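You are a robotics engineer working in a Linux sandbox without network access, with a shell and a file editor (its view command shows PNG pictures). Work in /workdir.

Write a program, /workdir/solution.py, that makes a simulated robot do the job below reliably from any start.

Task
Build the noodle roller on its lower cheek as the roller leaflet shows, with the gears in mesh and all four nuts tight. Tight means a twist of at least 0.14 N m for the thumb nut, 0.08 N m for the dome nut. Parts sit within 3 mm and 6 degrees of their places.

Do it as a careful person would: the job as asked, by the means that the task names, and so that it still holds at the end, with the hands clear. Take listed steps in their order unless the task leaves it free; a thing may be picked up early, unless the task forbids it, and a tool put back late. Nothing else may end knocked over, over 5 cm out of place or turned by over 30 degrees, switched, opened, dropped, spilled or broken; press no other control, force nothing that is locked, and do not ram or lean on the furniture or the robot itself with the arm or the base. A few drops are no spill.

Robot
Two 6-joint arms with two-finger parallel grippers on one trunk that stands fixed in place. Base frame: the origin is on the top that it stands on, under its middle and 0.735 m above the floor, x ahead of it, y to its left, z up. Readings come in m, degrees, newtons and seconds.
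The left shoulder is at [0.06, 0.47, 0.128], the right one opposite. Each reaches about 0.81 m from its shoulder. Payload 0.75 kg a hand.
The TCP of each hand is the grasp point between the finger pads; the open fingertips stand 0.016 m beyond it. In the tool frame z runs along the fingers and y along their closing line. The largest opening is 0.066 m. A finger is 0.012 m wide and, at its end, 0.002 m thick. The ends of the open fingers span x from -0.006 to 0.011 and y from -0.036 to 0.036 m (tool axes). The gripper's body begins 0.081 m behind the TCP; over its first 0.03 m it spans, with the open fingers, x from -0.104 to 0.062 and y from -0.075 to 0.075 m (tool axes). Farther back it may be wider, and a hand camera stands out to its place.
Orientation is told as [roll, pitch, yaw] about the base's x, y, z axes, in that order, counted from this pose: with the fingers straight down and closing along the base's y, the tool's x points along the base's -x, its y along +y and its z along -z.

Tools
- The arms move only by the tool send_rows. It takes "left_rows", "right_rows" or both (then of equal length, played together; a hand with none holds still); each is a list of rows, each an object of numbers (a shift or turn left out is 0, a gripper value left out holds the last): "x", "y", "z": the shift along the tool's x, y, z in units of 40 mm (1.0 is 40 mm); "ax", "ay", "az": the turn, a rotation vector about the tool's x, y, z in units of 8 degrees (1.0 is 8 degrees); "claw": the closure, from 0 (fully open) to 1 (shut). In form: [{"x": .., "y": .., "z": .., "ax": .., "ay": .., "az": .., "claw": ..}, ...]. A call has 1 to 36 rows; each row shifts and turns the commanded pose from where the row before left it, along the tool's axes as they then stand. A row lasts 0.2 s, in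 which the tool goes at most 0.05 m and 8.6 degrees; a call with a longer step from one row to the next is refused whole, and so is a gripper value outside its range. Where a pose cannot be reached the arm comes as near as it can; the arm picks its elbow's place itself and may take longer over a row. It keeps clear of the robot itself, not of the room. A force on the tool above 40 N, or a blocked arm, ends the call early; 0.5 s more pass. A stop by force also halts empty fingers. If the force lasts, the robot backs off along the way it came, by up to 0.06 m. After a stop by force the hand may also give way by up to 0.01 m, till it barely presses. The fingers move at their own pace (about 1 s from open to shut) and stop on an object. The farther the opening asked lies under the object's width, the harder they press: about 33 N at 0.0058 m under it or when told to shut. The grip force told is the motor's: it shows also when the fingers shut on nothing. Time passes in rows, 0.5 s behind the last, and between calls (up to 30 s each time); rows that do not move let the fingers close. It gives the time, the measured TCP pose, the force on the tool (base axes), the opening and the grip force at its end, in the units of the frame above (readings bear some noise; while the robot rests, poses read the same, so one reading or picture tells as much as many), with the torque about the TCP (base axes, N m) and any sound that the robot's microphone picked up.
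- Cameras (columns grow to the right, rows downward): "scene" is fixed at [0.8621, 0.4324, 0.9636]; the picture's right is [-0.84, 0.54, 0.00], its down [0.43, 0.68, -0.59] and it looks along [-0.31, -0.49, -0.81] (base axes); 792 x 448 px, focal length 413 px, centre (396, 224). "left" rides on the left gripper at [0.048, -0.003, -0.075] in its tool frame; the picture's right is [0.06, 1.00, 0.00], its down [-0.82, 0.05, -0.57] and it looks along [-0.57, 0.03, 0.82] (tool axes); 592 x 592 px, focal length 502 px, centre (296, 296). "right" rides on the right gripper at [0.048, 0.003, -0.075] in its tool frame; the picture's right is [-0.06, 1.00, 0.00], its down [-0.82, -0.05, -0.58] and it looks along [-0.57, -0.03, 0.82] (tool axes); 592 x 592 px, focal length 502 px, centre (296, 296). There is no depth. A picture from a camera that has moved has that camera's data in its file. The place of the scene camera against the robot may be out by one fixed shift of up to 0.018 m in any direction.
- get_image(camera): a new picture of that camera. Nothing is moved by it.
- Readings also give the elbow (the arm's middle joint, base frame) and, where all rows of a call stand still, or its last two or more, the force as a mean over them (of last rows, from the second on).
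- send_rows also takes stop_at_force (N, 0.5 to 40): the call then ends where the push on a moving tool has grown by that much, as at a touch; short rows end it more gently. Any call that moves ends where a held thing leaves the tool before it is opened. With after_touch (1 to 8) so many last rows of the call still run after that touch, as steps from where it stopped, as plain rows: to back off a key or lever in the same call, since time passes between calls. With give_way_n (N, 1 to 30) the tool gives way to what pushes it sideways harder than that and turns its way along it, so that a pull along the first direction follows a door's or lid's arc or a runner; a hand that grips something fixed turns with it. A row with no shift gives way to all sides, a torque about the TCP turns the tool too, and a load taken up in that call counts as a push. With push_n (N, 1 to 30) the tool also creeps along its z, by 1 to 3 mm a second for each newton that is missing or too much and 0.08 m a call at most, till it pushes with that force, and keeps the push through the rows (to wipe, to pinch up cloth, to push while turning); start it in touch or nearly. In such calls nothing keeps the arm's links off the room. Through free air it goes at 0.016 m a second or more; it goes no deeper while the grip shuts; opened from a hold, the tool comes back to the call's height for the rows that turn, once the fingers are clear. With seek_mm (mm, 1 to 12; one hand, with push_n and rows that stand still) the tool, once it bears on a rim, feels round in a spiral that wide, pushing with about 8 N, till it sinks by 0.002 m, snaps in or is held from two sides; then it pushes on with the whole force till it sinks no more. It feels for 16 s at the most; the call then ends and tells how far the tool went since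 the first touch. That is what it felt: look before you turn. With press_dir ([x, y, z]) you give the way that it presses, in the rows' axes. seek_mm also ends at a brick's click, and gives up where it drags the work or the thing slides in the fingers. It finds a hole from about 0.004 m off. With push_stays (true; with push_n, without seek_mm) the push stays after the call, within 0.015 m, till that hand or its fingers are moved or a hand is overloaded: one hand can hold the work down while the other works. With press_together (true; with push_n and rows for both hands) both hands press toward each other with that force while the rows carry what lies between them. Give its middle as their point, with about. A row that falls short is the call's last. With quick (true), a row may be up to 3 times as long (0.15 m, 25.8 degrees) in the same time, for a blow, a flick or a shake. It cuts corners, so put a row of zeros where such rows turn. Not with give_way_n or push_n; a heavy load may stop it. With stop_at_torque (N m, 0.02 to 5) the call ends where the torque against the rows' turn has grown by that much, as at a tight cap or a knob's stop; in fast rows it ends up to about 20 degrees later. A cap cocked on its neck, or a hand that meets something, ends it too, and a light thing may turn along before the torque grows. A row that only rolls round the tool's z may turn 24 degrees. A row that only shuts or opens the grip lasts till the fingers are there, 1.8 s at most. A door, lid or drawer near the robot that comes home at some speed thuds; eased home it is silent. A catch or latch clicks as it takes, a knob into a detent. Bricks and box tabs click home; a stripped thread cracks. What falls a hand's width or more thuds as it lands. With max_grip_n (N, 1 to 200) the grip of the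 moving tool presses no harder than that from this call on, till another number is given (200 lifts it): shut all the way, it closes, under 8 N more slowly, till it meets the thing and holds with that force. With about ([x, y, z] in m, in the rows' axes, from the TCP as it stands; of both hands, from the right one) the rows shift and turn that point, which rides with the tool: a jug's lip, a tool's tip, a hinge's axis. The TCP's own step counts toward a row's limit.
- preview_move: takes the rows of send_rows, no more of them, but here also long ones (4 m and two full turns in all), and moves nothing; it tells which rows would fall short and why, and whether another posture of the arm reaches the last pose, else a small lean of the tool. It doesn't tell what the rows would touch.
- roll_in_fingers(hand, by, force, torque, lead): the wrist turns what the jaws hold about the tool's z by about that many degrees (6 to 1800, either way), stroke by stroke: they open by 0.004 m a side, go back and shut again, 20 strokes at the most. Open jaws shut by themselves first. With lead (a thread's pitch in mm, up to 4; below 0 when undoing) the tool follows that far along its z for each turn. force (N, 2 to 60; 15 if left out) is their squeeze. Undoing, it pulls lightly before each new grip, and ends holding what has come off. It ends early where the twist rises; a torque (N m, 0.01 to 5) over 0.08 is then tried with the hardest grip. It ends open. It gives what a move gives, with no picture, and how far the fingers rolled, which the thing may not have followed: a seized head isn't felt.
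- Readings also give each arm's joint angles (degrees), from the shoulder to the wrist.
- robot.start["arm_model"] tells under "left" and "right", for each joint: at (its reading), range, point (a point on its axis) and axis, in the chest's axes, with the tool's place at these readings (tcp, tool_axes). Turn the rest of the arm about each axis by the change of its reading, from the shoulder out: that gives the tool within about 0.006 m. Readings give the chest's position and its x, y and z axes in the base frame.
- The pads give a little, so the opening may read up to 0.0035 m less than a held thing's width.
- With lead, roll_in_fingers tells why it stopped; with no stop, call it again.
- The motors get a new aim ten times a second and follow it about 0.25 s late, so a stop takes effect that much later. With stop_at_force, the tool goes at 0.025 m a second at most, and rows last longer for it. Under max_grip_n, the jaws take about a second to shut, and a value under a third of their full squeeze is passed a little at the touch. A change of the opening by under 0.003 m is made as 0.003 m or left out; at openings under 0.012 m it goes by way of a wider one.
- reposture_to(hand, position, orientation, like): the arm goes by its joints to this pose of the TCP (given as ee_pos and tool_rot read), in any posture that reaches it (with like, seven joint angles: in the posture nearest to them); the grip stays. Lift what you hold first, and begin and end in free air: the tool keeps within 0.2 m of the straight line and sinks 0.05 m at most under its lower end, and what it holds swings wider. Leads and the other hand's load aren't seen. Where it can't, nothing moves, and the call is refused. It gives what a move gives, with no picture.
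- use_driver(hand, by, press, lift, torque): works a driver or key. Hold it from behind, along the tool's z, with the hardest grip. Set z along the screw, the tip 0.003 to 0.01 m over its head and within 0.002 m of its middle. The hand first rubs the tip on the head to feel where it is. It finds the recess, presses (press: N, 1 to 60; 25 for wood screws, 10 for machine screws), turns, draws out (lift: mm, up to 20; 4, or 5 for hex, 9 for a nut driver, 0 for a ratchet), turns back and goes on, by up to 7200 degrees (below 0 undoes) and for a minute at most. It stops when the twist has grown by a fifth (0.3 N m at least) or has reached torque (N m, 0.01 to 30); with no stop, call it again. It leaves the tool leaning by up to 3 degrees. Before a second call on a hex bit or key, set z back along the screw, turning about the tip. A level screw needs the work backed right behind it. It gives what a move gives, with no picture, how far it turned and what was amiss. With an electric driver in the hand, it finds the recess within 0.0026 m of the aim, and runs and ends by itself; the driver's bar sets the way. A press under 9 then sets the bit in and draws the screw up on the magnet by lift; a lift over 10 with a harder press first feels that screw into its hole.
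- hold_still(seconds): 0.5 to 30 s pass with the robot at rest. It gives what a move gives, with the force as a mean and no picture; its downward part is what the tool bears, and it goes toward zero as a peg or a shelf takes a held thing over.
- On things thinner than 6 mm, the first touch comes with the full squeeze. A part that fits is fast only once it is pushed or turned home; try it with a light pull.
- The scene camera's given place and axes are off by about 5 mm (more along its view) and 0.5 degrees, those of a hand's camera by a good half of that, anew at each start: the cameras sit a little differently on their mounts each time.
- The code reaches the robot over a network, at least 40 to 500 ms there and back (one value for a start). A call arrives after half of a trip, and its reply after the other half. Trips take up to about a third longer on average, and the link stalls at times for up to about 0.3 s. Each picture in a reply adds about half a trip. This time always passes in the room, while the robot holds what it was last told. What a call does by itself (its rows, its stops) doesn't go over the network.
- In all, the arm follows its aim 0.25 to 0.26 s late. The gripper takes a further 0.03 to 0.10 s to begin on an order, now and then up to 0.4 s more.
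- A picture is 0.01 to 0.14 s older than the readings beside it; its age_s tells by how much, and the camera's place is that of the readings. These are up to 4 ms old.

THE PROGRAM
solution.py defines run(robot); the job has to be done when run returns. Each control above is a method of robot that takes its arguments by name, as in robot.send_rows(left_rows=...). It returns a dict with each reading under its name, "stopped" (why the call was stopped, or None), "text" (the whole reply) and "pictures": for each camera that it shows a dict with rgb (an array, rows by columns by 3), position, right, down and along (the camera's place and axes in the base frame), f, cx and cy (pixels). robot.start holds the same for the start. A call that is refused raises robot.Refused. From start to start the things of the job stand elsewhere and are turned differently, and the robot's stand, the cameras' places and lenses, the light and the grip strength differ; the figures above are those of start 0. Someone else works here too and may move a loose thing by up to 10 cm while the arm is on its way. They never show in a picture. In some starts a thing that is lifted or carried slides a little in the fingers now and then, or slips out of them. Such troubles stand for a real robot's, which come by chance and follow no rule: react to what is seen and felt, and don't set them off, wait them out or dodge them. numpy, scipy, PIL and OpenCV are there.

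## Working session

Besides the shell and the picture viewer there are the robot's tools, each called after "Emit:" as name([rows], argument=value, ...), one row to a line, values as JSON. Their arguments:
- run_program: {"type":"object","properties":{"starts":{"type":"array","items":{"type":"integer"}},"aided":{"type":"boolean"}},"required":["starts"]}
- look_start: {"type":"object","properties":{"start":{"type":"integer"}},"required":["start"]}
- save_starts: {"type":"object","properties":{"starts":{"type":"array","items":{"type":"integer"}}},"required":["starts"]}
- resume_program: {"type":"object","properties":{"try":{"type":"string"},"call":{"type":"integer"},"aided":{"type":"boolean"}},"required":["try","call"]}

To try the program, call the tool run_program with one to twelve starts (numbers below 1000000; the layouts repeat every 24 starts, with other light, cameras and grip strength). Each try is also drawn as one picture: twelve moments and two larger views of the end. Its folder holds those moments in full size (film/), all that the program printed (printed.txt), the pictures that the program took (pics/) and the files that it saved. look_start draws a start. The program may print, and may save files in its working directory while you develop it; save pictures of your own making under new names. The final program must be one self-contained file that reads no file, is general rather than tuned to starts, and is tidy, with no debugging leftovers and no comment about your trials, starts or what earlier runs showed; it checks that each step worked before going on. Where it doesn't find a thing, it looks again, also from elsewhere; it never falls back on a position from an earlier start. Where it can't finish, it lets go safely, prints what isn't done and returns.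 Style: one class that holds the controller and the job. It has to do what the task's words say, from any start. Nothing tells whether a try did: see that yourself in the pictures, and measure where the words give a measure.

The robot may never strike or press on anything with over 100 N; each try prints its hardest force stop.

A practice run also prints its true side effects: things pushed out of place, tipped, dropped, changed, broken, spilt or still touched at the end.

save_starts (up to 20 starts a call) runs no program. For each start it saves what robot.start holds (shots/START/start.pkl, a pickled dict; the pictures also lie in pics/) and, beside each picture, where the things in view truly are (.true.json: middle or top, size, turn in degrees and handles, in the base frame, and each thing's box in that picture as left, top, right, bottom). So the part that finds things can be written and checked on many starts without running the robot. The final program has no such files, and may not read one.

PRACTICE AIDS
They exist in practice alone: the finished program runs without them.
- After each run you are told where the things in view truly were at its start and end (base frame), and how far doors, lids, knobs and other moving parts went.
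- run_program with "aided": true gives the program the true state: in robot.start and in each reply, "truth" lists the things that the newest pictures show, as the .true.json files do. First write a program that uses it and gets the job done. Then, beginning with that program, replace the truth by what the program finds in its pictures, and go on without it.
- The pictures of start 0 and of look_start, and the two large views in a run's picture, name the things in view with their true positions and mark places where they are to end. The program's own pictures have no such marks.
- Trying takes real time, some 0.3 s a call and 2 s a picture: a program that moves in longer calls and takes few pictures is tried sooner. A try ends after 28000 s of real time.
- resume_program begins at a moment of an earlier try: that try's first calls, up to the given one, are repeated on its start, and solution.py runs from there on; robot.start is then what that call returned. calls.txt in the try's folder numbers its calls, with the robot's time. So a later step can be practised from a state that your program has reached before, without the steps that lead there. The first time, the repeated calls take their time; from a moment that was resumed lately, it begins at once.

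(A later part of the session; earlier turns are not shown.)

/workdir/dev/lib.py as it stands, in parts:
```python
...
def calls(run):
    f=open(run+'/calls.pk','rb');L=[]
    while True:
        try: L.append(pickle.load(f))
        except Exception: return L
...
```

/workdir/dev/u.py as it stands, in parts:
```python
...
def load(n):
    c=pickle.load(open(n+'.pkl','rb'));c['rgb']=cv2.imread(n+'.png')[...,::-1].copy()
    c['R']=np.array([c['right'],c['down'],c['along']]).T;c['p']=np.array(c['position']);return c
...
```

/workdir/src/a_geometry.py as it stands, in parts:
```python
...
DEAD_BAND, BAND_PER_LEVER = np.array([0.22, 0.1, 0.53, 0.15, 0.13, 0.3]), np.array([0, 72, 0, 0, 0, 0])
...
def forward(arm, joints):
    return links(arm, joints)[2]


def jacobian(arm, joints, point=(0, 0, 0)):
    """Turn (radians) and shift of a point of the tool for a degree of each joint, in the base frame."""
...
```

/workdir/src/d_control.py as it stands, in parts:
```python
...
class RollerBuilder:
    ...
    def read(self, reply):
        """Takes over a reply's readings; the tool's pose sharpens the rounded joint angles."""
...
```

```bash
cd /workdir && sed -n 1,330p src/c_vision.py
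```

```text
# ---------------------------------------------------------------- pictures

def picture_pose(picture):
    axes = Rotation.from_matrix(np.array([picture["right"], picture["down"], picture["along"]]).T)
    return frame(axes.as_matrix(), picture["position"])


def make_view(picture, pose):
    rgb = np.ascontiguousarray(picture["rgb"], np.uint8)
    return Record(rgb=rgb, pose=pose, focal=picture["f"], centre=np.array([picture["cx"], picture["cy"]]) - 0.5,
                  free=np.ones(rgb.shape[:2], np.uint8), movers=[], blockers=[])


def project(view, points):
    local = (points - view.pose[:3, 3]) @ view.pose[:3, :3]
    return local[..., :2] / np.maximum(local[..., 2:], 5 * MM) * view.focal + view.centre


def sample(image, pixels, method=cv2.INTER_LINEAR):
    """The image's values at pixel places of any shape; zero outside of it."""
    if not pixels.size:
        return np.zeros(pixels.shape[:-1] + image.shape[2:], image.dtype)
    table = np.clip(pixels, -9, 9999).astype(np.float32).reshape(-1, pixels.shape[-2], 2)
    return cv2.remap(image, table, None, method).reshape(pixels.shape[:-1] + image.shape[2:])


def in_sight(view, points, blockers=()):
    seen = sample(view.free, project(view, points), cv2.INTER_NEAREST) > 0
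    seen[seen] = ~hidden(points[seen], view.pose[:3, 3], [*blockers, *view.blockers])
    return seen


def mask_fingers(view, mount, opening):
    camera = Record(pose=mount, focal=view.focal, centre=view.centre)
    finger = FINGER + (0, opening / 2, 0)
    for side in (-1, 1):
        for low, high in ((-0.035, 1), (-0.055, -0.03)):
            piece = finger[(finger[:, 2] > low) & (finger[:, 2] < high)] * (1, side, 1)
            cv2.fillConvexPoly(view.free, cv2.convexHull(project(camera, piece).round().astype(np.int32)), 0)
    view.free = cv2.erode(view.free, np.ones((11, 11)), borderValue=0)


def blurred(image, sigma):
    return cv2.GaussianBlur(image.astype(np.float32), (0, 0), sigma)


def light(view, sigma=0.8):
    """Colours on a linear scale, on which a blurred edge keeps its place."""
    return blurred(cv2.LUT(view.rgb, (np.arange(256, dtype=np.float32) / 255) ** 2.2), sigma)


def redness(view):
    red, green, blue = cv2.split(blurred(view.rgb, 0.8))
    return np.clip((red - 2 * green + blue) / (red + 30), 0, 0.3) / 0.3


def white_line(view):
    """How much brighter than the mat around it each pixel is."""
    image = blurred(view.rgb, 0.8)
    red, green, blue = cv2.split(cv2.morphologyEx(image, cv2.MORPH_OPEN, np.ones((9, 9))))
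    return blurred(np.log((image[..., 2] + 20) / (blue + 20)) * ((red < 1.1 * green) & (blue > 0.7 * green)), 1.2)


def outline_in(view, edges, pose, blockers=(), rim_only=False):
    """Those edge samples of a model that show in a view, with their pixels and outward normals."""
    sight = placed(inverse(pose), view.pose[:3, 3]) - edges[:, :3]
    first, second = (sight * edges[:, 6:9]).sum(1) > 0, (sight * edges[:, 9:12]).sum(1) > 0
    rim = first != second
    shown = np.flatnonzero(rim if rim_only else rim | (first & (edges[:, 12] > 0)))
    shown = shown[in_sight(view, placed(pose, edges[shown, :3]), blockers)]
    edges = edges[shown]
    points = placed(pose, edges[:, :3])
    pixels = project(view, points)
    along = project(view, placed(pose, edges[:, :3] + edges[:, 3:6] * edges[:, 13:])) - pixels
    normals = unit(along[:, ::-1] * (1, -1))
    outward = project(view, placed(pose, edges[:, :3] + (edges[:, 6:9] + edges[:, 9:12]) * MM)) - pixels
    normals[(normals * outward).sum(1) < 0] *= -1
    return Record(points=points, pixels=pixels, normals=normals, lengths=norm(along))


def snap(image, outline, reach, ridge=False):
    """For each sample, how far along its normal the nearest strong edge (or ridge) lies, and its strength."""
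    steps = np.arange(-reach - 1, reach + 1.1, 0.5)
    profile = sample(image, outline.pixels[:, None] + outline.normals[:, None] * steps[:, None], cv2.INTER_CUBIC)
    response = profile[:, 1:-1] if ridge else profile[:, :-2] - profile[:, 2:]
    if response.ndim == 3:
        response = norm(response / (profile.mean(1, keepdims=True) + 0.012))
    before, here, after = response[:, :-2], response[:, 1:-1], response[:, 2:]
    peaks = np.maximum(here, 0) * ((here >= before) & (here > after))
    best = (np.sqrt(peaks) * np.exp(-(steps[2:-2] / reach) ** 2)).argmax(1)
    rows = np.arange(len(best))
    before, here, after = before[rows, best], here[rows, best], after[rows, best]
    fine = 0.25 * (before - after) / np.minimum(before - 2 * here + after, -1e-6)
    return steps[best + 2] + np.clip(fine, -0.25, 0.25), peaks[rows, best]


def fit_motions(freedoms, measure, reaches):
    """The motions that bring models onto measured edges, and the information gained about them.

    Each freedom is a pivot frame and how far things may turn about (degrees) and move along (mm) its axes.
    measure(motions, reach) yields (view, outline, offsets, weights, numbers of the motions that move the outline).
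    """
    spreads = np.array([spread for _, spread in freedoms]) * np.repeat([np.radians(1), MM], 3)
    prior, change = np.diag(1 / spreads.ravel() ** 2), np.zeros(spreads.shape)
    motions, information = [np.eye(4)] * len(freedoms), None
    for reach in reaches:
        slopes, offsets, weights = [np.zeros((0, change.size))], [[]], [[]]
        for view, outline, offset, weight, movers in measure(motions, reach):
            local = (outline.points - view.pose[:3, 3]) @ view.pose[:3, :3]
            pull = np.c_[outline.normals, -(outline.normals * local[:, :2]).sum(1) / local[:, 2]]
            pull = (pull * view.focal / local[:, 2:]) @ view.pose[:3, :3].T
            slopes.append(np.zeros((len(pull), change.size)))
            for k in movers:
                axes, origin = freedoms[k][0][:3, :3], freedoms[k][0][:3, 3]
                levers = (outline.points - origin) @ axes - change[k, 3:]
                slopes[-1][:, 6 * k:6 * k + 6] = np.c_[np.cross(levers, pull @ axes), pull @ axes]
            offsets.append(offset)
            weights.append(weight)
        slopes, offsets, weights = np.vstack(slopes), np.concatenate(offsets), np.concatenate(weights)
        step = np.zeros(change.size)
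        for scale in reach * np.array([1, 0.5, 0.3, 0.25]):
            trust = weights / (1 + ((offsets - slopes @ step) / scale) ** 2) ** 2 / (0.5 * reach) ** 2
            information = slopes.T @ (slopes * trust[:, None])
            step = np.linalg.solve(information + prior, slopes.T @ (trust * offsets) - prior @ change.ravel())
        change += step.reshape(change.shape)
        motions = [pivot @ twist(part) @ inverse(pivot) for (pivot, _), part in zip(freedoms, change)]
    return motions, information


def slide(image, outline, reach, step):
    """The pixel shift at which the image falls off most across an outline, and the sum of that fall."""
    shifts = np.stack(grid(*[np.arange(-reach, reach + 1, step)] * 2), 1)[:, None]
    across = outline.normals * step
    fall = sample(image, outline.pixels - across + shifts) - sample(image, outline.pixels + across + shifts)
    best = fall.sum(1).argmax()
    return shifts[best, 0], fall[best].sum()


def locate_camera(view, cheeks, blockers, doubt):
    """The camera's pose by the board's white line and the cheeks, with its information in the camera's axes.

    doubt is how many degrees the view's pose may be off.
    """
    red, line, crisp = redness(view), white_line(view), light(view)[..., 0] * 3
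    cheek_edges = np.vstack([np.c_[placed(pose, CHEEK[:, :3]), (CHEEK[:, 3:12].reshape(-1, 3) @ pose[:3, :3].T)
                                   .reshape(-1, 9), CHEEK[:, 12:]] for pose in cheeks])
    board = np.eye(4)
    if doubt > 2:
        soft, wide = blurred(red, 3), Record(**{**vars(view), "free": np.ones_like(view.free)})
        for reach, step in ((120, 5), (20, 2)):
            trials = []
            for roll in (-7.5, -5, -2.5, 0, 2.5, 5, 7.5):
                rolled = view.pose @ spin("z", roll) @ inverse(view.pose) @ board
                (right, down), score = slide(soft, outline_in(wide, cheek_edges, rolled), reach, step)
                aside = twist(np.r_[-down, right, 0, 0, 0, 0] / (1.06 * view.focal))
                trials.append((score, view.pose @ aside @ inverse(view.pose) @ rolled))
            board = max(trials, key=lambda trial: trial[0])[1]

    def measure(motions, reach):
        pose = motions[0] @ board
        outline = outline_in(view, cheek_edges, pose, solids_at(pose, blockers), rim_only=reach < 10)
        offsets, strength = snap(red if reach > 3 else crisp, outline, reach)
        yield view, outline, offsets, np.clip(strength / 0.1, 0, 1) ** 2, [0]
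        if reach < 10:
            outline = outline_in(view, BOARD_LINE, pose, solids_at(pose, blockers))
            offsets, strength = snap(line, outline, 4 * reach if reach > 5 else reach, ridge=True)
            yield view, outline, offsets, np.clip(strength / 0.15, 0, 1) ** 2 * (strength > 0.04), [0]

    reaches = (14, 10, 10, 9, 9, 6, 5, 3, 2, 2) if doubt > 2 else (9, 9, 6, 5, 3, 2, 2)
    (motion,), information = fit_motions([(view.pose, [doubt] * 3 + [4 * doubt] * 3)], measure, reaches)
    return inverse(motion @ board) @ view.pose, information


CHEEK = np.array(CHEEK_EDGES)


def locate_mount(views, mount):
    """Where the camera truly sits on the hand, from the open fingertips in its pictures."""
    samples = []
    for side in (-1, 1):
        near, far = (FINGERTIP / MM + (x, side * FULL_OPENING / MM / 2, 0) for x in (5.1, -5.1))
        for a, b, out in ((near, far, (0, -side, 0)), (far, far + (-4.6, side * 0.5, -20), (0, -side, 0)),
                          (near, near + FINGER_RIDGE * (1, side, 1), (1, 0, 0))):
            samples += edge(a, b, out, out, True, 0.6)
    samples = np.array(samples)
    camera = Record(pose=mount, focal=views[0].focal, centre=views[0].centre)
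    darkness = -3 * np.sqrt(np.mean([light(view)[..., 1] for view in views], axis=0))

    def outline_at(pose):
        pixels = project(camera, placed(pose, samples[:, :3]))
        normals = unit(project(camera, placed(pose, samples[:, :3] + samples[:, 3:6] * MM)) - pixels)[:, ::-1] * (1, -1)
        outward = project(camera, placed(pose, samples[:, :3] + samples[:, 6:9] * MM)) - pixels
        normals *= np.sign((normals * outward).sum(1))[:, None]
        return Record(points=placed(pose, samples[:, :3]), pixels=pixels, normals=normals)

    def measure(motions, reach):
        outline = outline_at(motions[0] @ guess)
        offsets, strength = snap(darkness, outline, reach)
        yield camera, outline, offsets, np.clip(strength / 0.1, 0, 1) ** 2, [0]

    soft, trials = blurred(darkness, 3), []
    for depth in np.arange(-12, 13, 2) * MM:
        (right, down), score = slide(soft, outline_at(shift(*mount[:3, 2] * depth)), 60, 4)
        trials.append((score, *mount[:3, :3] @ (right * 0.1 / camera.focal, down * 0.1 / camera.focal, depth)))
    guess = shift(*max(trials)[1:])
    (motion,), _ = fit_motions([(shift(*FINGERTIP), [0.01, 0.01, 0.4, 5, 5, 5])], measure, (14, 8, 4, 2, 2))
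    return inverse(motion @ guess) @ mount


FINGER_RIDGE = np.array([2.6, 5.3, -12])


def plan_view(view, image, height, xs, ys):
    """The image as seen from above, on a level plane."""
    x, y = np.meshgrid(xs, ys, indexing="ij")
    return sample(image, project(view, np.stack([x, y, height + 0 * x], -1)))


def find_board(view):
    """The board's pose in the frame of the scene camera's given pose, and how well it matches (0 to 1)."""
    cell = 4 * MM
    xs, ys = np.arange(0.05, 1.0, cell), np.arange(-0.72, 0.72, cell)
    red, green, blue = cv2.split(blurred(view.rgb, 0.8))
    mat = plan_view(view, np.clip((1.17 - red / (green + 1)) * 8, 0, 1) * (green > 35), BOARD_TOP, xs, ys)
    paint = plan_view(view, redness(view), 0.028, xs, ys)
    best = (-np.inf, None)
    for yaw in np.arange(-24, 24.1, 1.5):
        def drawn(*outlines):
            image = np.zeros((121, 221), np.float32)
            for outline in outlines:
                cells = (outline - (85, 0)) @ spin("z", yaw)[:2, :2].T * MM / cell + (60, 110)
                cv2.fillPoly(image, [(cells[:, ::-1] * 8).round().astype(np.int32)], 1, shift=3)
            return image

        cheeks = drawn(*[CHEEK_OUTLINE + place[:2] for kind, place in KIT_PLACES if "cheek" in kind])
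        score = (cv2.matchTemplate(paint, cheeks, cv2.TM_CCOEFF_NORMED)
                 + cv2.matchTemplate(mat, drawn(rectangle(-70, 240, -370, 370)) - cheeks, cv2.TM_CCOEFF_NORMED)) / 2
        row, column = np.unravel_index(score.argmax(), score.shape)
        if score[row, column] > best[0]:
            best = score[row, column], shift(xs[row + 60], ys[column + 110]) @ spin("z", yaw) @ shift(-85 * MM)
    return best[1], best[0]


def find_leaflet(view):
    """The pose of the leaflet that leans behind the board."""
    red, _, blue = cv2.split(blurred(view.rgb, 1))
    paper = blurred(np.clip(blue / (red + 1) - 0.55, 0, 0.25) * np.clip(blue / 60 - 1, 0, 1), 1.5)
    edges, best = LEAFLET.edges, (-np.inf, None)
    inward = np.cross(edges[:, 3:6], (0, 0, 1)) * 5 * MM
    x, y = grid(np.arange(-0.22, -0.08, 3 * MM), np.arange(-0.12, 0.12, 4 * MM))
    places = np.c_[x, y, 0 * x][:, None]
    for yaw in range(-20, 21):
        pose = spin("z", yaw) @ spin("y", LEAFLET_SLOPE)
        inside, outside = (sample(paper, project(view, placed(pose, edges[:, :3] + sign * inward) + places))
                           for sign in (1, -1))
        score = (inside - outside).sum(1)
        if score.max() > best[0]:
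            best = score.max(), shift(*places[score.argmax(), 0]) @ pose
    return best[1], best[0]


def closeups(views, point, radius, sharpness):
    """Cut-outs round a point, at no more than so many pixels to the millimetre, the nearest first."""
    found = []
    for view in sorted(views, key=lambda view: norm(point - view.pose[:3, 3])):
        depth = placed(inverse(view.pose), point)[2]
        if depth < 0.03:
            continue
        middle, half = project(view, point), 1.2 * radius * view.focal / depth + 8
        (left, top), (right, bottom) = np.clip([middle - half, middle + half], 0, view.free.shape[::-1]).astype(int)
        free = view.free[top:bottom, left:right]
        if min(free.shape) < 16 or free.sum() < 0.15 * min(4 * half ** 2, view.free.size):
            continue
        zoom = min(1.0, sharpness * depth / MM / view.focal)
        rgb, free = (cv2.resize(image, None, fx=zoom, fy=zoom, interpolation=cv2.INTER_AREA)
                     for image in (view.rgb[top:bottom, left:right], free))
        found.append(Record(rgb=rgb, free=free, pose=view.pose, focal=view.focal * zoom,
                            centre=(view.centre - (left, top) + 0.5) * zoom - 0.5,
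                            movers=view.movers, blockers=view.blockers))
        found[-1].light = light(found[-1])
    return found


def varied(views, point, count):
    """So many views of a point that are near to it and differ in their direction."""
    chosen = []

    def worth(view):
        ray = view.pose[:3, 3] - point
        novelty = min([norm(unit(ray) - unit(other.pose[:3, 3] - point)) for other in chosen], default=1)
        return np.sqrt(novelty) / norm(ray)

    while len(chosen) < min(count, len(views)):
        chosen.append(max(views, key=worth))
    return chosen


def fit_bodies(bodies, freedoms, views, reaches, blockers):
    """The motions that bring bodies (shape, pose, numbers of its motions) onto the edges in the close-ups."""
    def measure(motions, reach):
        for view in views:
            poses = [moved(pose, motions, movers + view.movers) for _, pose, movers in bodies]
            solids = [solid for body, pose in zip(bodies, poses) for solid in solids_at(pose, body[0].solids)]
            for (shape, _, movers), pose in zip(bodies, poses):
                outline = outline_in(view, shape.edges, pose, [*solids, *blockers])
                offsets, strength = snap(view.light, outline, reach)
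                weights = np.clip(strength / 0.2, 0, 1) ** 2 * np.clip(outline.lengths / 4, 0, 1)
                yield view, outline, offsets, weights, movers + view.movers

    return fit_motions(freedoms, measure, reaches)[0]


def moved(pose, motions, movers):
    for k in movers:
        pose = motions[k] @ pose
    return pose


def fit_shape(shape, pose, views, spread, reaches, blockers=(), pivot=None):
    """The pose at which a part's edges meet those in the close-ups."""
    pivot = shift(*placed(pose, shape.middle)) if pivot is None else pivot
    return fit_bodies([(shape, pose, [0])], [(pivot, spread)], views, reaches, blockers)[0] @ pose


def agreement(shape, pose, views, blockers=()):
    """The share of a part's outline that the close-ups confirm."""
    solids, confirmed, total = solids_at(pose, shape.solids) + list(blockers), 0.0, 15.0
    for view in views:
```

```bash
cd /workdir && cat tmp/smoke.py dev/fake.py dev/lib.py dev/lg dev/trace.py | head -170
```

```text
# whole job offline with a fake arm and no vision
exec(open('/workdir/dev/fake.py').read())
import traceback
MISHAPS=0;CHECK=lambda *a:0;LIMIT=lambda n:-1
LOG=lambda *a,**k:0
for s in map(int,sys.argv[1:]):
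    job=layout(s);fake(job);t=time.time();job.robot.Refused=KeyError;job.reply=dict(job.reply);job.rows=0
    for a in job.arms.values(): a.aim=forward(a,a.told)
    s0=job.send
    def send(arm,aims,**k):
        job.rows+=len(aims)+4;m=joint_margin(backward(arm,aims)).min()
        if m<-3: print('   margin',m,job.in_work.kind,[f.name for f in traceback.extract_stack()[-5:-2]],backward(arm,aims)[joint_margin(backward(arm,aims)).argmin()])
        s0(arm,aims);arm.aim=aims[-1]
    job.send=send
    job.snapshot=lambda a:Record();job.refit=lambda p,pose,*a:(pose,.8);job.synchronise=lambda a:0
    def jaws(arm,w,**k): arm.width=w or (.016 if k.get('max_grip_n')==12 else job.in_work.site.width);job.rows+=8
    job.jaws=jaws
    def inspect(arm,p):
        if p.holder: p.pose=job.tool(arm)@p.grip
        else: p.pose=shift(z=(.005 if p.home is None else (p.home-p.seat.pose)[2,3])*(p.kind in THREADS))@job.seat_pose(p)
        for m in job.fitted(): m.pose=m.home
        return .8
    job.inspect=inspect
    def roll(arm,angle,opening=None,**o):
        job.rows+=8+abs(angle-SIDE[arm.hand]*arm.told[5])/24;arm.told=np.r_[arm.told[:5],SIDE[arm.hand]*angle]
        if opening is not None: arm.width=opening or job.in_work.site.width
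        return 'stop_at_torque' in o and (job.in_work.home-job.in_work.seat.pose)[2,3]<1e-6
    job.roll=roll
    r0=job.route
    def route(arm,goal):
        try: return r0(arm,goal)
        except Trouble:
            ends=np.array([job.joints(arm),goal]);free=job.passage(arm,ends)
            load=placed(arm.held.grip,arm.held.shape.points) if arm.held else np.zeros((0,3))
            for e in ends:
                print('end',arm.hand,e,(arm.base@forward(arm,e))[:3,3]*1e3,(arm.base@forward(arm,e))[:3,2],'exits',len(job.exits(arm,e)),'margin',job.margin(arm,e),'room',job.room(arm,e,job.solids(),arm.width,load)*1e3,job.room(arm,e,job.body(job.other(arm)),arm.width,load)*1e3)
                for h in job.solve(arm,shift(z=np.arange(1,2)*.01)@arm.base@forward(arm,e)): print('    ',h,'%.1f %.1f %.1f'%(job.margin(arm,h),job.room(arm,h,job.solids(),arm.width,load)*1e3,job.room(arm,h,job.body(job.other(arm)),arm.width,load)*1e3),free(e,h))
            raise
    if 'V' in os.environ: job.route=route
    try:
        for st in SEATS: job.fill(st)
        job.in_work=None;job.withdraw();r=[np.abs(job.joints(a)-PARKED)[:3].max()<6 for a in job.arms.values()]
    except Exception as e: r=(st.kind,repr(e),[f'{f.name}:{f.lineno}' for f in traceback.extract_tb(e.__traceback__)])
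    print(s,r,'calls',job.n,'sim %.0fs cpu %.0fs'%(job.rows*.2,time.time()-t),flush=True)
exec(open('/workdir/dev/lib.py').read())
rng=np.random.default_rng(0)
def fake(job):
    job.n=0
    for a in job.arms.values(): a.tb=rng.uniform(.75,1.3,6);a.b0=rng.normal(0,[.08,.2,.2,.07,.1,.07]);a.told=PARKED.copy();a.in_step=True;a.friction=np.zeros((6,2));a.doubt=FRICTION_DOUBT
    def send(arm,aims,**k):
        job.n+=1;N=twist(np.r_[rng.normal(0,np.radians(.15),3),rng.normal(0,.0004,3)])
        for A in aims:
            c=backward(arm,A@N);g=jacobian(arm,c,(0,0,-.1))[5];c=c-LEAD-LEAD_PER_LEVER*g-arm.b0;b=arm.tb*(DEAD_BAND-BAND_PER_LEVER*g);arm.told=np.clip(arm.told,c-b,c+b)
    job.send=send
import glob,pickle,json,sys,time,os
_t=''.join(open(_f).read() for _f in sorted(glob.glob('/workdir/src/*.py')));open('/workdir/tmp/all.py','w').write(_t);exec(compile(_t,'/workdir/tmp/all.py','exec'))
np.set_printoptions(linewidth=200,suppress=True,precision=2)
def dots(im,px,col=(255,0,0),sc=1,o=(0,0),r=10):
    for u in px: cv2.circle(im,tuple((((u-o+.5)*sc-.5)*16).astype(int).tolist()),r,col,-1,16,4)
def mont(ims,cols,out='/workdir/tmp/a.jpg'):
    H=max(i.shape[0] for i in ims);W=max(i.shape[1] for i in ims);g=np.zeros((-(-len(ims)//cols)*H,cols*W,3),np.uint8)
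    for k,i in enumerate(ims): g[k//cols*H:k//cols*H+i.shape[0],k%cols*W:k%cols*W+i.shape[1]]=i
    cv2.imwrite(out,g)
def label(im,t,y=12): cv2.putText(im,t,(2,y),0,.4,(0,0,0),3);cv2.putText(im,t,(2,y),0,.4,(0,255,255),1);return im
def truth(s):
    th=json.load(open(f'/workdir/shots/{s%24}/pics/000_scene.true.json'))['things'];T={t['name']:t for t in th}
    uc=np.array(T['upper cheek']['centre']);d=uc-T['short roller']['centre'];B=spin('z',heading(d)-heading(np.array([-3.5,555])));o=uc-placed(B,[.061,.2645,0])
    return shift(o[0],o[1])@B,th
def loadview(n):
    n=n.rsplit('.',1)[0] if n.endswith(('.pk','.jpg')) else n
    v=Record(**pickle.load(open(n+'.pk','rb')));v.rgb=cv2.imread(n+'.jpg')[...,::-1].copy();v.free=cv2.imdecode(v.free,0);v.name=n;v.movers=[];v.blockers=getattr(v,"blockers",[]);return v
def calls(run):
    f=open(run+'/calls.pk','rb');L=[]
    while True:
        try: L.append(pickle.load(f))
        except Exception: return L
def bgr(v): return v.rgb[...,::-1].copy()
def overlay(v,items,im=None,col=(255,0,0),sc=1,o=(0,0),r=9):
    im=bgr(v) if im is None else im
    for e,p in items: dots(im,outline_in(v,SHAPES[e].edges if isinstance(e,str) else e,p).pixels,col,sc,o,r)
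    return im
def LOG(*a,quiet=None):
    if a: print(*a)
def DIFF(pivot, a, b): return untwist(inverse(pivot) @ a @ inverse(b) @ pivot) * np.repeat([57.3, 1e3], 3)
def offline(run,relocate=True,upto=None):
    L=calls(run);st=dict(L[0][2]);s=int(run.rsplit('start',1)[1])
    V=[loadview(f) for f in sorted(glob.glob(run+'/v/*.pk'))[:upto]]
    st['pictures']={h:dict(right=[1,0,0],down=[0,1,0],along=[0,0,1],position=[0,0,0]) for h in HANDS}
    job=RollerBuilder(Record(start=st));job.base=V[0].base;job.fixtures+=V[0].fixtures;job.truth=st.get('truth');job.leaflet=V[0].fixtures[0]
    for k,p in KIT_PLACES: job.add(k,shift(*np.array(p)*MM))
    for v in V:
        a=job.arms[v.arm.hand];v.saved=v.arm
        for k in('offsets','base','mount','first_mount'):
            if hasattr(v.arm,k): setattr(a,k,getattr(v.arm,k))
        v.arm=a
    job.views=V
    for v in V: v.pose=v.arm.base@forward(v.arm,v.told+v.arm.offsets)@v.arm.mount
    if relocate:
        if '/009_' in run or '/010_' in run:
            S=pickle.load(open(f'/workdir/shots/{s}/start.pkl','rb'));j0=RollerBuilder(Record(start=S))
            for h,a in job.arms.items():
                ms=np.array([locate_mount(v,j0.arms[h].mount) for v in V[:28] if v.arm is a]);a.first_mount=np.median(ms,0);a.mdev=norm(ms[:,:3,3]-a.first_mount[:3,3])*1e3
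            for v in V: job.sight(v,1.5)
            for a in job.arms.values(): job.calibrate(a)
        for v in V: job.sight(v,.5)
        for a in job.arms.values(): job.calibrate(a);a.misfit=norm(job.misfit[:-12].reshape(-1,6))
    return job

def cached(run):
    f=run+'/cache.pk'
    if not os.path.exists(f):
        job=offline(run);pickle.dump(({h:{k:getattr(a,k) for k in('offsets','base','mount','first_mount')} for h,a in job.arms.items()},[v.pose for v in job.views]),open(f,'wb'));return job
    job=offline(run,False);A,P=pickle.load(open(f,'rb'))
    for h in A: vars(job.arms[h]).update(A[h])
    for v,p in zip(job.views,P): v.pose=p
    return job
def trueK(job,th=None):
    T=[t for t in job.truth if t['name'] in('upper cheek','short roller','long roller')];P=np.array([t['centre'][:2] for t in T])
    Q=np.array([{'u':(61,265),'s':(60,-290),'l':(60,-210)}[t['name'][0]] for t in T])*MM
    p,q=(P-P.mean(0))@[1,1j],(Q-Q.mean(0))@[1,1j]
    return shift(*Q.mean(0))@spin('z',np.angle((q*p.conj()).sum(),deg=True))@shift(*-P.mean(0))
def crop(v,p,r,size=220,items=(),gamma=1):
    c=project(v,p);R=r*v.focal/norm(p-v.pose[:3,3]);sc=size/2/R;o=c-R
    im=cv2.warpAffine(bgr(v),np.array([[sc,0,(.5-o[0])*sc-.5],[0,sc,(.5-o[1])*sc-.5]]),(size,size),flags=cv2.INTER_CUBIC)
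    im=(255*(im/255)**gamma).astype(np.uint8)
    return overlay(v,items,im,(0,0,255),sc,o,6)
def leads(r):
    "per call: (hand, told before, told after, cmd, previous row cmd)"
    L=calls(r);job=offline(r,False,1);X=[]
    for name,k,o in L[1:]:
        if name=='get_image': continue
        b={h:a.told for h,a in job.arms.items()};job.read(o)
        for h,a in job.arms.items():
            if name=='reposture_to' and k['hand']==h: a.aim=frame(Rotation.from_euler('xyz',k['orientation'],degrees=True).as_matrix()*(-1,1,-1),k['position']);a.ok=1
            for w in k.get(h+'_rows',[]): p=a.aim;a.aim=a.aim@twist(np.r_[np.radians([8*w.get(n,0) for n in('ax','ay','az')]),[.04*w.get(n,0) for n in 'xyz']])
            if 'x' in k.get(h+'_rows',[{}])[0] and hasattr(a,'ok'): X.append(Record(h=h,q0=b[h],q=a.told,c=backward(a,a.aim),c0=backward(a,p),n=len(k[h+'_rows']),g=jacobian(a,a.told,(0,0,-.1))[5],a=a))
    return X
def state(path):
    class U(pickle.Unpickler):
        def persistent_load(s, i): return SHAPES[i[1]] if i[0] == 'shape' else GRIP_SITES[i[1]][i[2]] if i[0] == 'site' else cv2.imdecode(np.frombuffer(i[1], np.uint8), -1)
    if 'state' not in path: path=max(glob.glob(f'/workdir/runs/{path}/state_*.pk'),key=lambda f:int(f[:-3].rsplit('_',1)[1]))[14:-3]
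    job = RollerBuilder.__new__(RollerBuilder); vars(job).update(U(open('/workdir/runs/' + path + '.pk', 'rb')).load());return job
def layout(s):
    D=pickle.load(open(f'/workdir/lay/{s}.pk','rb'));job=RollerBuilder(Record(start=pickle.load(open(f'/workdir/shots/{s}/start.pkl','rb'))))
    for h,a in job.arms.items(): vars(a).update(D['arms'][h]);a.told=PARKED.copy()
    for k,p in D['parts']: job.add(k,p)
    job.leaflet,job.base=D['leaflet'],D['base'];job.fixtures.append(job.leaflet)
    for a in job.arms.values(): a.posts=[job.viewpoint(a,ASSEMBLY_MIDDLE,-SIDE[a.hand]*w,62,d) for w,d in POSTS]
    return job
#!/bin/bash
sed -E 's/ +/ /g; s/\[ /[/g; s/ \]/]/g; s/(\] [01]\.[0-9][0-9]) /\1_/; s/([0-9]\.[0-9])[0-9]([] ,])/\1\2/g; s/-0\.0?([] ])/0\1/g; s/\b0\.0?([] ])/0\1/g; s/\b0\./\./g; s/^\[([0-9]+) ([0-9]+)s\]/\1/' /workdir/runs/$1/log.txt | grep -vE "CHECK|detect" | cut -c1-${2:-150}
exec(open('/workdir/dev/lib.py').read())
run='/workdir/runs/'+sys.argv[1];a,b=int(sys.argv[2]),int(sys.argv[3])
L=calls(run);V=sorted(glob.glob(run+'/v/*.pk'));n0=0
try: n0=int(open(run+'/log.txt').readline().split()[0][1:]) if 'resumed' in open(run+'/log.txt').readline() else 0
except Exception: pass
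arms={}
for f in V:
    if int(f[-7:-3])<=b+8 or len(arms)<1: v=pickle.load(open(f,'rb'));arms[v['arm'].hand]=v['arm']
job=RollerBuilder.__new__(RollerBuilder);job.arms=arms
for arm in arms.values(): arm.ok=0
for n,(name,k,o) in enumerate(L[1:],n0+1):
    if name=='get_image':
        f=f'{run}/v/{n:04d}.pk'
        if os.path.exists(f) and n<=b:
            v=pickle.load(open(f,'rb'))['arm'];arms[v.hand].aim=v.aim
        if a<=n<=b: print(n,'img',k['camera'])
        continue
    job.read(o)
    for h,arm in arms.items():
```

```bash
cd /workdir && cat exp/dip.py && head -c 1500 runs/020_start0/log.txt && ls tmp/*.py -t | head -5
```

```text
def run(robot):
  try:
    job = RollerBuilder(Spy(robot)); arm = job.arms['left']
    way = [arm.told, arm.told - (0, 16, 0, 0, 0, 0), PARKED]
    job.follow(arm, np.vstack([job.between(arm, a, b) for a, b in zip(way, way[1:])])); job.synchronise(arm)
    q3 = {0: 30, 1: 40, 2: 80}[START]
    G = np.array([-5., 58 - q3 * .6, q3, 0, 100 - q3 * .3, 0]); job.follow(arm, job.between(arm, arm.told, G)); arm.friction *= 0
    U = np.array([0, 1, 1, 0, 0, 0.]); R = np.eye(6)[5]; A = np.array([1, 1, 1, 1, 1, 0.])
    def test(name, f, n=10):
        E, Q, S = [], [], 0
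        for k in range(n):
            S += bool(f(k)); E.append((placed(job.tool(arm), [0, 0, .013]) - placed(forward(arm, G), [0, 0, .013])) * 1e3); Q.append(arm.told - G)
        LOG(name, 'mean', np.mean(E, 0), 'sd', np.std(E, 0), 'q sd', np.std(Q, 0)[:5], S)
    f = lambda p, **o: job.follow(arm, p, push=0, **o)
    test('ud', lambda k: f([np.minimum(arm.told, G) * U + G * (1 - U) - .06 * U, G]))
    test('uud', lambda k: f([np.minimum(arm.told, G) * U + G * (1 - U) - .06 * U] * 2 + [G]))
    def lead(s): l = jacobian(arm, G, (0, 0, -.1))[5]; return G + LEAD + LEAD_PER_LEVER * l + (DEAD_BAND - BAND_PER_LEVER * l) * s
    g = lambda qs, **o: job.send(arm, [forward(arm, q) for q in qs], **o)
    test('fixed ud', lambda k: g([lead(-U * 1.1), lead(U)]))
    test('fixed uud', lambda k: g([lead(-U * 1.1)] * 2 + [lead(U)]))
    test('fixed uumd', lambda k: g([lead(-U * 1.1)] * 2 + [lead(U * .7), lead(U)]))
    test('all uud', lambda k: g([lead(-A * 1.2)] * 2 + [lead(A)]))
    test('claw', lambda k: job.jaws(arm, .03 + .01 * (k % 2)), 5)
    def rep(k):
        arm.aim = forward(arm, lead(-A * 1.2)); job.synchronise(arm); arm.aim = forward(arm, lead(A)); job.synchronise(arm)
    test('reposture', rep, 8)
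    g([lead(0)]); test('centred roll', lambda k: g([lead(0) + R * 40 * (-1) ** k]))
    test('dip roll', lambda k: g([lead(-A * 1.2) - R * 40 * (-1) ** k] * 2 + [lead(A) - R * 40 * (-1) ** k, lead(A) + R * 40 * (-1) ** k]))
    for T in (.15, .08, .04):
        test(f'dip roll {T}', lambda k: g([lead(A) - R * 40]) or g([lead(-A * 1.2) - R * 40] * 2 + [lead(A) - R * 40, lead(A) + R * 40], stop_at_torque=T), 3)
        test(f'roll {T}', lambda k: g([lead(A) - R * 40]) or g([lead(A) + R * 40], stop_at_torque=T), 3)
    def rr(k): arm.aim = forward(arm, lead(A) + R * 150 * (-1) ** k); job.synchronise(arm)
    test('reposture roll', rr, 4)
  except Exception: LOG(_tb.format_exc())
[13 21s] ud mean [-0.47 -0.37 -3.41] sd [0.69 0.56 2.74] q sd [0.04 0.37 0.97 0.15 0.55] 0
[23 36s] uud mean [-0.12 -0.03 -1.79] sd [0.53 0.42 1.14] q sd [0.01 0.28 0.49 0.11 0.33] 0
[33 50s] fixed ud mean [-0.15  0.14 -5.04] sd [0.55 0.3  1.99] q sd [0.01 0.29 0.82 0.07 0.56] 0
[43 65s] fixed uud mean [ 0.42  0.3  -3.27] sd [0.7  0.25 2.21] q sd [0.01 0.49 0.98 0.07 0.6 ] 0
[53 82s] fixed uumd mean [ 0.8   0.2  -3.52] sd [0.6  0.22 1.96] q sd [0.01 0.55 1.04 0.07 0.69] 0
[63 97s] all uud mean [ 0.68 -0.51 -3.41] sd [0.5  0.49 1.68] q sd [0.05 0.43 0.7  0.17 0.53] 0
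[68 104s] claw mean [-0.16 -1.69 -7.35] sd [0.57 0.05 0.08] q sd [0.   0.09 0.2  0.   0.3 ] 0
[84 122s] reposture mean [-0.38 -1.67 -1.34] sd [0.21 0.65 0.98] q sd [0.03 0.27 0.48 0.09 0.35] 0
[95 140s] centred roll mean [ 0.9  -0.97 -3.99] sd [0.61 0.29 1.87] q sd [0.01 0.16 0.65 0.07 0.52] 0
[105 163s] dip roll mean [-0.63 -1.77 -6.36] sd [0.62 0.37 1.41] q sd [0.01 0.21 0.44 0.08 0.35] 0
[111 176s] dip roll 0.15 mean [-0.19 -0.89 -6.13] sd [0.56 0.51 0.36] q sd [0.04 0.36 0.73 0.08 0.38] 0
[117 186s] roll 0.15 mean [-0.31 -0.67 -9.58] sd [0.34 0.07 2.74] q sd [0.01 0.17 0.85 0.04 0.6 ] 0
[123 198s] dip roll 0.08 mean [-1.2  -0.78 -5.76] sd [0.36 0.18 1.63] q sd [0.02 0.2  0.53 0.03 0.29] 0
[129 211s] roll 0.08 mean [-0.57 -1.   -7.5 ] sd [0.64 0.2  0.4 ] q sd [0.   0.05 0.09 0.04 0.2 ] 0
[135 224s] dip roll 0.04 mean [-1.08 -0.74 -5.82] sd [0.51 0.25 0.96] q sd [0.   0.12 0.14 0.05 0.25] 0
[141 237s] roll 0.04 tmp/all.py
tmp/t.py
tmp/smoke.py
tmp/e.py
tmp/pl.py
```

```bash
cd /workdir && cat > tmp/t.py <<'E'
exec(open('/workdir/dev/lib.py').read())
for s in (0,1):
    L=calls(f'/workdir/runs/020_start{s}')
    st=pickle.load(open(f'/workdir/shots/{s}/start.pkl','rb'));job=RollerBuilder(Record(start=st));a=job.arms['left']
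    q3={0:30,1:40}[s];G = np.array([-5., 58 - q3 * .6, q3, 0, 100 - q3 * .3, 0])
    print(jacobian(a,G)[5]*1e3, DEAD_BAND-BAND_PER_LEVER*jacobian(a,G,(0,0,-.1))[5])
    for n in list(range(44,64))+list(range(96,106)):
        job.read(L[n][2]);print(n,(a.told-G)[1:5],'%.1f'%((forward(a,a.told)-forward(a,G))[2,3]*1e3),L[n][2]['left_ft_force'],L[n][2]['clock'])
E
OMP_NUM_THREADS=1 python3 tmp/t.py | head -70
```

```text
[  0.   -10.22  -6.06  -0.    -1.14  -0.  ] [0.22 0.79 0.53 0.15 0.13 0.3 ]
44 [ 0.09  1.27 -0.1  -0.53] -8.0 [-13.4, -2.0, -5.0] 66.3
45 [ 0.02  0.41 -0.   -0.31] -2.3 [2.4, -0.1, 3.5] 68.0
46 [ 1.91 -2.61 -0.01  1.89] -5.9 [-15.9, -1.8, -6.0] 69.7
47 [ 0.33 -0.4  -0.01  0.08] -1.0 [2.0, 0.0, 3.2] 71.4
48 [ 1.11 -1.72 -0.01  0.85] -1.9 [3.1, 1.4, 4.5] 73.0
49 [ 0.59 -0.51 -0.1   0.2 ] -3.2 [3.9, -0.3, 4.3] 74.7
50 [ 0.71 -0.61  0.09  0.36] -3.9 [-9.0, -0.9, -2.0] 76.4
51 [ 0.19  0.17 -0.1  -0.34] -2.6 [1.7, 0.7, 2.2] 78.1
52 [ 0.18  0.2   0.04 -0.39] -2.6 [1.2, 1.0, 2.5] 79.9
53 [ 0.52 -0.42 -0.16  0.45] -3.3 [-10.1, -1.2, -3.8] 81.6
54 [ 0.11  0.2   0.19 -0.03] -2.3 [-2.3, 0.3, 0.8] 83.2
55 [ 0.1   0.19  0.3  -0.23] -1.8 [1.1, -1.1, 3.6] 84.7
56 [ 0.17 -0.03  0.29 -0.12] -1.4 [1.4, -0.3, 3.6] 86.2
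57 [ 0.61 -0.1  -0.11  0.37] -6.1 [-0.8, 0.0, 0.7] 87.8
58 [ 1.41 -2.01 -0.    1.57] -4.0 [-11.1, 0.2, -4.0] 89.3
59 [ 1.1  -0.92  0.1   0.69] -6.5 [-10.1, -1.3, -4.3] 90.9
60 [ 0.42 -0.42  0.21  0.05] -1.8 [2.1, 1.8, 3.9] 92.5
61 [ 0.53 -0.49 -0.1   0.19] -2.7 [-3.1, 0.0, 0.4] 94.0
62 [ 0.97 -1.22 -0.2   0.68] -3.3 [-6.3, 0.1, -0.8] 95.6
63 [ 0.22  0.3   0.03 -0.22] -3.9 [4.3, 1.5, 3.0] 97.0
96 [0.   0.88 0.29 0.07] -5.4 [-5.1, -0.1, -0.6] 142.2
97 [-0.17  1.43  0.22 -0.58] -6.2 [7.3, 1.1, 3.5] 144.4
98 [ 0.29  0.87  0.18 -0.24] -7.9 [4.9, 1.2, 2.7] 146.8
99 [0.4  0.28 0.12 0.48] -6.3 [-16.5, -0.9, -5.9] 149.1
100 [ 0.49 -0.31  0.2   0.6 ] -3.8 [-11.9, -1.0, -3.2] 151.4
101 [ 0.56  0.57  0.22 -0.13] -9.0 [10.5, 1.3, 5.1] 153.8
102 [0.3  0.2  0.08 0.38] -4.7 [-9.8, -0.7, -3.6] 156.1
103 [0.32 0.49 0.2  0.16] -6.5 [-2.9, 0.5, 0.1] 158.3
104 [ 0.27  0.6   0.27 -0.19] -6.2 [8.4, 0.4, 4.2] 160.7
105 [ 0.21  0.8   0.03 -0.1 ] -6.9 [-4.7, -0.9, -2.7] 163.1
[ 0.   -9.9  -6.11 -0.   -1.08 -0.  ] [0.22 0.77 0.53 0.15 0.13 0.3 ]
44 [-0.62  1.68  0.1  -1.02] -3.0 [-2.1, 0.1, 1.3] 54.9
45 [-0.02  0.8   0.05 -0.49] -4.2 [4.9, -0.8, 4.6] 56.3
46 [ 0.07  0.88  0.04 -0.12] -6.0 [-13.1, -1.8, -6.3] 57.7
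47 [-0.07  0.32 -0.   -0.  ] -1.2 [3.8, 0.8, 4.5] 59.1
48 [-0.25  1.39  0.04 -0.7 ] -5.3 [6.0, 2.1, 3.4] 60.5
49 [-0.28  1.62  0.   -0.7 ] -6.4 [7.7, -0.5, 4.7] 61.9
50 [-0.63  1.18  0.   -0.52] -0.4 [0.5, -0.5, 3.4] 63.3
51 [-0.44  1.38 -0.   -0.91] -3.1 [2.4, 0.1, 3.3] 64.7
52 [-0.3  1.7 -0.1 -1. ] -6.4 [-0.4, 0.1, 0.4] 66.1
53 [-0.3   1.19 -0.06 -0.53] -3.8 [-2.1, -0.1, 1.1] 67.5
54 [-0.09  0.79 -0.14 -0.04] -3.9 [-7.8, 0.1, -1.5] 68.7
55 [0.07 0.58 0.11 0.08] -4.3 [-6.3, -0.6, -2.4] 70.0
56 [ 0.1  -0.2   0.29  0.1 ] 0.1 [1.7, 0.6, 3.6] 71.1
57 [ 0.18 -0.42  0.17  0.17] 0.6 [0.8, 0.8, 4.2] 72.3
58 [0.21 0.21 0.28 0.1 ] -3.5 [6.8, -0.5, 4.0] 73.5
59 [ 0.06  0.47  0.02 -0.32] -3.1 [-4.4, 0.3, 0.2] 75.0
60 [-0.66  1.52  0.21 -0.92] -1.7 [1.9, -0.3, 3.1] 76.2
61 [-0.21  1.08  0.11 -0.43] -4.1 [-5.2, 1.0, -1.1] 77.3
62 [-0.32  1.48  0.01 -0.52] -5.3 [-7.1, 0.5, -2.1] 78.6
63 [-1.05  2.56  0.02 -1.21] -4.0 [5.5, 0.8, 4.3] 79.8
96 [0.58 0.21 0.09 0.23] -7.3 [-2.6, 0.2, -1.2] 115.1
97 [0.38 0.5  0.03 0.1 ] -6.9 [-5.7, 0.0, -2.2] 117.1
98 [ 0.13  0.88  0.1  -0.06] -6.6 [2.1, 0.4, 1.3] 119.1
99 [0.51 0.11 0.13 0.52] -6.2 [-13.1, -0.8, -6.3] 121.1
100 [0.43 0.21 0.07 0.6 ] -6.1 [-16.0, -0.9, -6.2] 123.1
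101 [ 0.17  0.99  0.19 -0.22] -7.5 [9.5, 1.4, 5.5] 125.1
102 [0.63 0.48 0.29 0.07] -9.2 [0.3, 0.4, -0.5] 127.2
103 [-0.18  1.2   0.24  0.08] -5.7 [-13.9, -1.2, -5.6] 129.4
104 [0.33 0.39 0.16 0.06] -5.7 [2.8, -0.3, 2.4] 131.4
105 [0.07 0.62 0.12 0.13] -4.6 [-4.0, -0.2, 0.0] 133.4
```

```bash
cd /workdir && cat dev/rl; grep -E "screw|height|TROUBLE" runs/019_start7/log.txt | grep -v CHECK | cut -c1-90 | head -50; grep -E "screw " runs/019_start13/log.txt | head
```

```text
#!/bin/bash
# rl RUN a b : compact roll log
dev/lg $1 100 | awk -v a=$2 -v b=$3 '$1>=a && $1<=b' | grep -v " see " | sed -E 's/roll //; s/!! send_rows .*\): the (.{12}).*/!!\1/; s/^[0-9]+ (-?[0-9]+ T)/\1/; s/lag/l/' | tr '\n' '|' | head -c ${4:-3500}; echo
[438 699s] screw left 14
[442 705s] height [0.55 0.12 7.64] was 7.8
[458 725s] height [-0.3  -0.76  7.58] was 7.3
[485 773s] height [-0.26 -0.13  5.14] was 5.0
[498 801s] height [-0.18 -0.02  2.94] was 2.9
[514 834s] height [0.22 0.05 1.12] was 1.0
[539 875s] height [-2.36  1.8  -1.49] was 0.0
[631 1012s] height [-1.67 -3.49 -0.82] was 0.0
[631 1012s] TROUBLE the thumb nut is not seen on its thread
[631 1012s] screw left 16
[635 1022s] height [-0.35  0.35 -0.16] was 0.0
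[652 1057s] height [ 0.58  0.09 -1.06] was 0.0
[670 1083s] height [ 0.03  0.63 -0.09] was 0.0
[694 1111s] height [ 0.74  0.42 -0.29] was 0.0
[719 1146s] screw left 0
[723 1152s] height [-0.18 -0.12  8.03] was 8.1
[760 1231s] height [-0.11 -0.22  1.12] was 1.4
[781 1267s] height [-0.39 -0.47  0.27] was 0.0
[793 1287s] TROUBLE the left arm stopped: stopped in row 3 (left hand): the force on the t
[794 1288s] screw left 0
[798 1296s] height [-0.1  -0.42  0.28] was 0.3
[815 1324s] height [ 0.32 -0.19  0.15] was 0.0
[831 1348s] height [-0.18 -0.53  0.19] was 0.0
[840 1366s] height [ 0.47 -0.57  0.22] was 0.0
[862 1392s] height [-0.06 -0.38  0.12] was 0.2
[888 1439s] screw right 2
[892 1446s] height [0.61 0.32 7.94] was 7.7
[928 1526s] height [0.59 0.1  1.62] was 1.3
[948 1563s] height [0.51 0.23 0.29] was 0.0
[1021 1645s] height [0.44 0.08 0.03] was 0.3
[1026 1658s] TROUBLE the gear is not where it was
[1079 1757s] TROUBLE the gear is not where it was
[1184 1933s] height [ 0.62 -1.17  4.76] was 5.1
[1189 1941s] screw left 8
[1193 1945s] height [0.62 0.87 7.09] was 4.8
[1243 2019s] height [-0.24 -0.08  4.64] was 4.9
[1285 2088s] height [ 0.18 -0.2   2.19] was 2.5
[1332 2161s] height [-0.36 -0.33  0.53] was 0.1
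[1358 2198s] height [ 0.71 -1.71 -0.98] was 0.0
[1382 2226s] height [-1.23 -0.05 -0.14] was 0.0
[422 614s] screw right 9
[524 788s] screw left 5
[624 965s] screw right 0
[694 1109s] screw right 0
[699 1122s] screw right 0
```

```bash
cd /workdir && cat tmp/pl.py; ls lay; awk '/screw (left|right)/{c++} c==2' runs/019_start7/log.txt | grep roll | sed -E 's/ +/ /g' | cut -c1-80 | head -36
```

```text
exec(open('/workdir/dev/lib.py').read())
def lean(T): return int(round((180-tilt_of(T))*np.sign(T[2,0])))
for s in map(int,sys.argv[1:]):
    job=layout(s);t=time.time();o=[]
    for st in SEATS:
        try:
            for k in range(4):
                pl=job.choose(st);p=pl.part
                if pl.goal is None: break
                o.append(f'[{st.kind[:2]} t{tilt_of(p.pose):.0f}>{tilt_of(pl.goal):.0f} {pl.cost:.0f}{pl.arm.hand[0]}{lean(p.pose@pl.tool)}/{lean(pl.goal@pl.turn@pl.tool)}]');p.pose=at_rest(p.shape,pl.goal@pl.turn)
            if pl.cost>7 or k: o.append(f'{st.kind[:2]}{pl.cost:.0f}{pl.arm.hand[0]}{lean(pl.tool)}')
        except Trouble:
            o.append(st.kind.upper()+'!');p=next((p for p in job.parts if p.kind==st.kind and p.home is None),None)
            if p is None: continue
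        p.pose=p.home=st.pose
        if st.kind in THREADS:
            N=job.nut_stances(p)
            for n in N[:1] if st.kind!='dome nut' else N:
                c=placed(st.pose,(0,0,THREADS[st.kind].middle));a,b=job.sweep(n.arm,shift(*c)@n.tool,THREADS[st.kind].opening,job.solids(p));o.append(f'N{n.arm.hand[0]}{n.lean}/{b-a}')
                if st.kind=='dome nut':
                    g=job.crank_grip(n,p);o.append('H%s'%(None if g is None else lean(g)))
                    if g is not None: break
    print(s,*o,'%.0fs'%(time.time()-t),flush=True)
0.pk
1.pk
10.pk
11.pk
12.pk
13.pk
14.pk
15.pk
16.pk
17.pk
18.pk
19.pk
2.pk
20.pk
21.pk
22.pk
23.pk
3.pk
4.pk
5.pk
6.pk
7.pk
8.pk
9.pk
[636 1026s] roll 0 T66 lag8 w34.1 0.0 [12.97 14.18 32.9 ]
[649 1055s] roll 320 T103 lag31 w0.0 21.6 [-23.03 -16.83 3.99]
[653 1063s] roll -320 T-102 lag-79 w34.3 0.7 [2.08 2.86 4.13]
[666 1080s] roll 319 T-148 lag9470 w24.4 2.5 [5.92 8.95 7.31]
[671 1087s] roll -75 T-89 lag-57 w33.8 0.1 [1.75 2.39 9.72]
[682 1099s] roll 0 T102 lag10 w26.3 28.3 [-0.24 0.42 8.81]
[683 1100s] roll 1 T236 lag41 w26.3 28.0 [-0.87 0.21 9.31]
[684 1101s] roll 1 T349 lag73 w26.3 28.2 [-0.09 0.4 9.04]
[685 1102s] roll 1 T375 lag102 w26.0 28.1 [-0.29 0.4 8.95]
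[686 1104s] roll 2 T383 lag61 w26.0 27.9 [-0.32 0.41 8.86]
[687 1105s] roll 2 T289 lag91 w26.0 27.7 [-1.71 -0.29 9.34]
[688 1106s] roll 2 T381 lag95 w26.0 27.4 [-2.29 -0.43 9.34]
[689 1107s] roll 1 T437 lag74 w26.0 27.4 [-2.79 -0.26 9.76]
[690 1108s] roll 0 T-15 lag-3 w26.0 27.8 [-2.51 -0.28 9.67]
```

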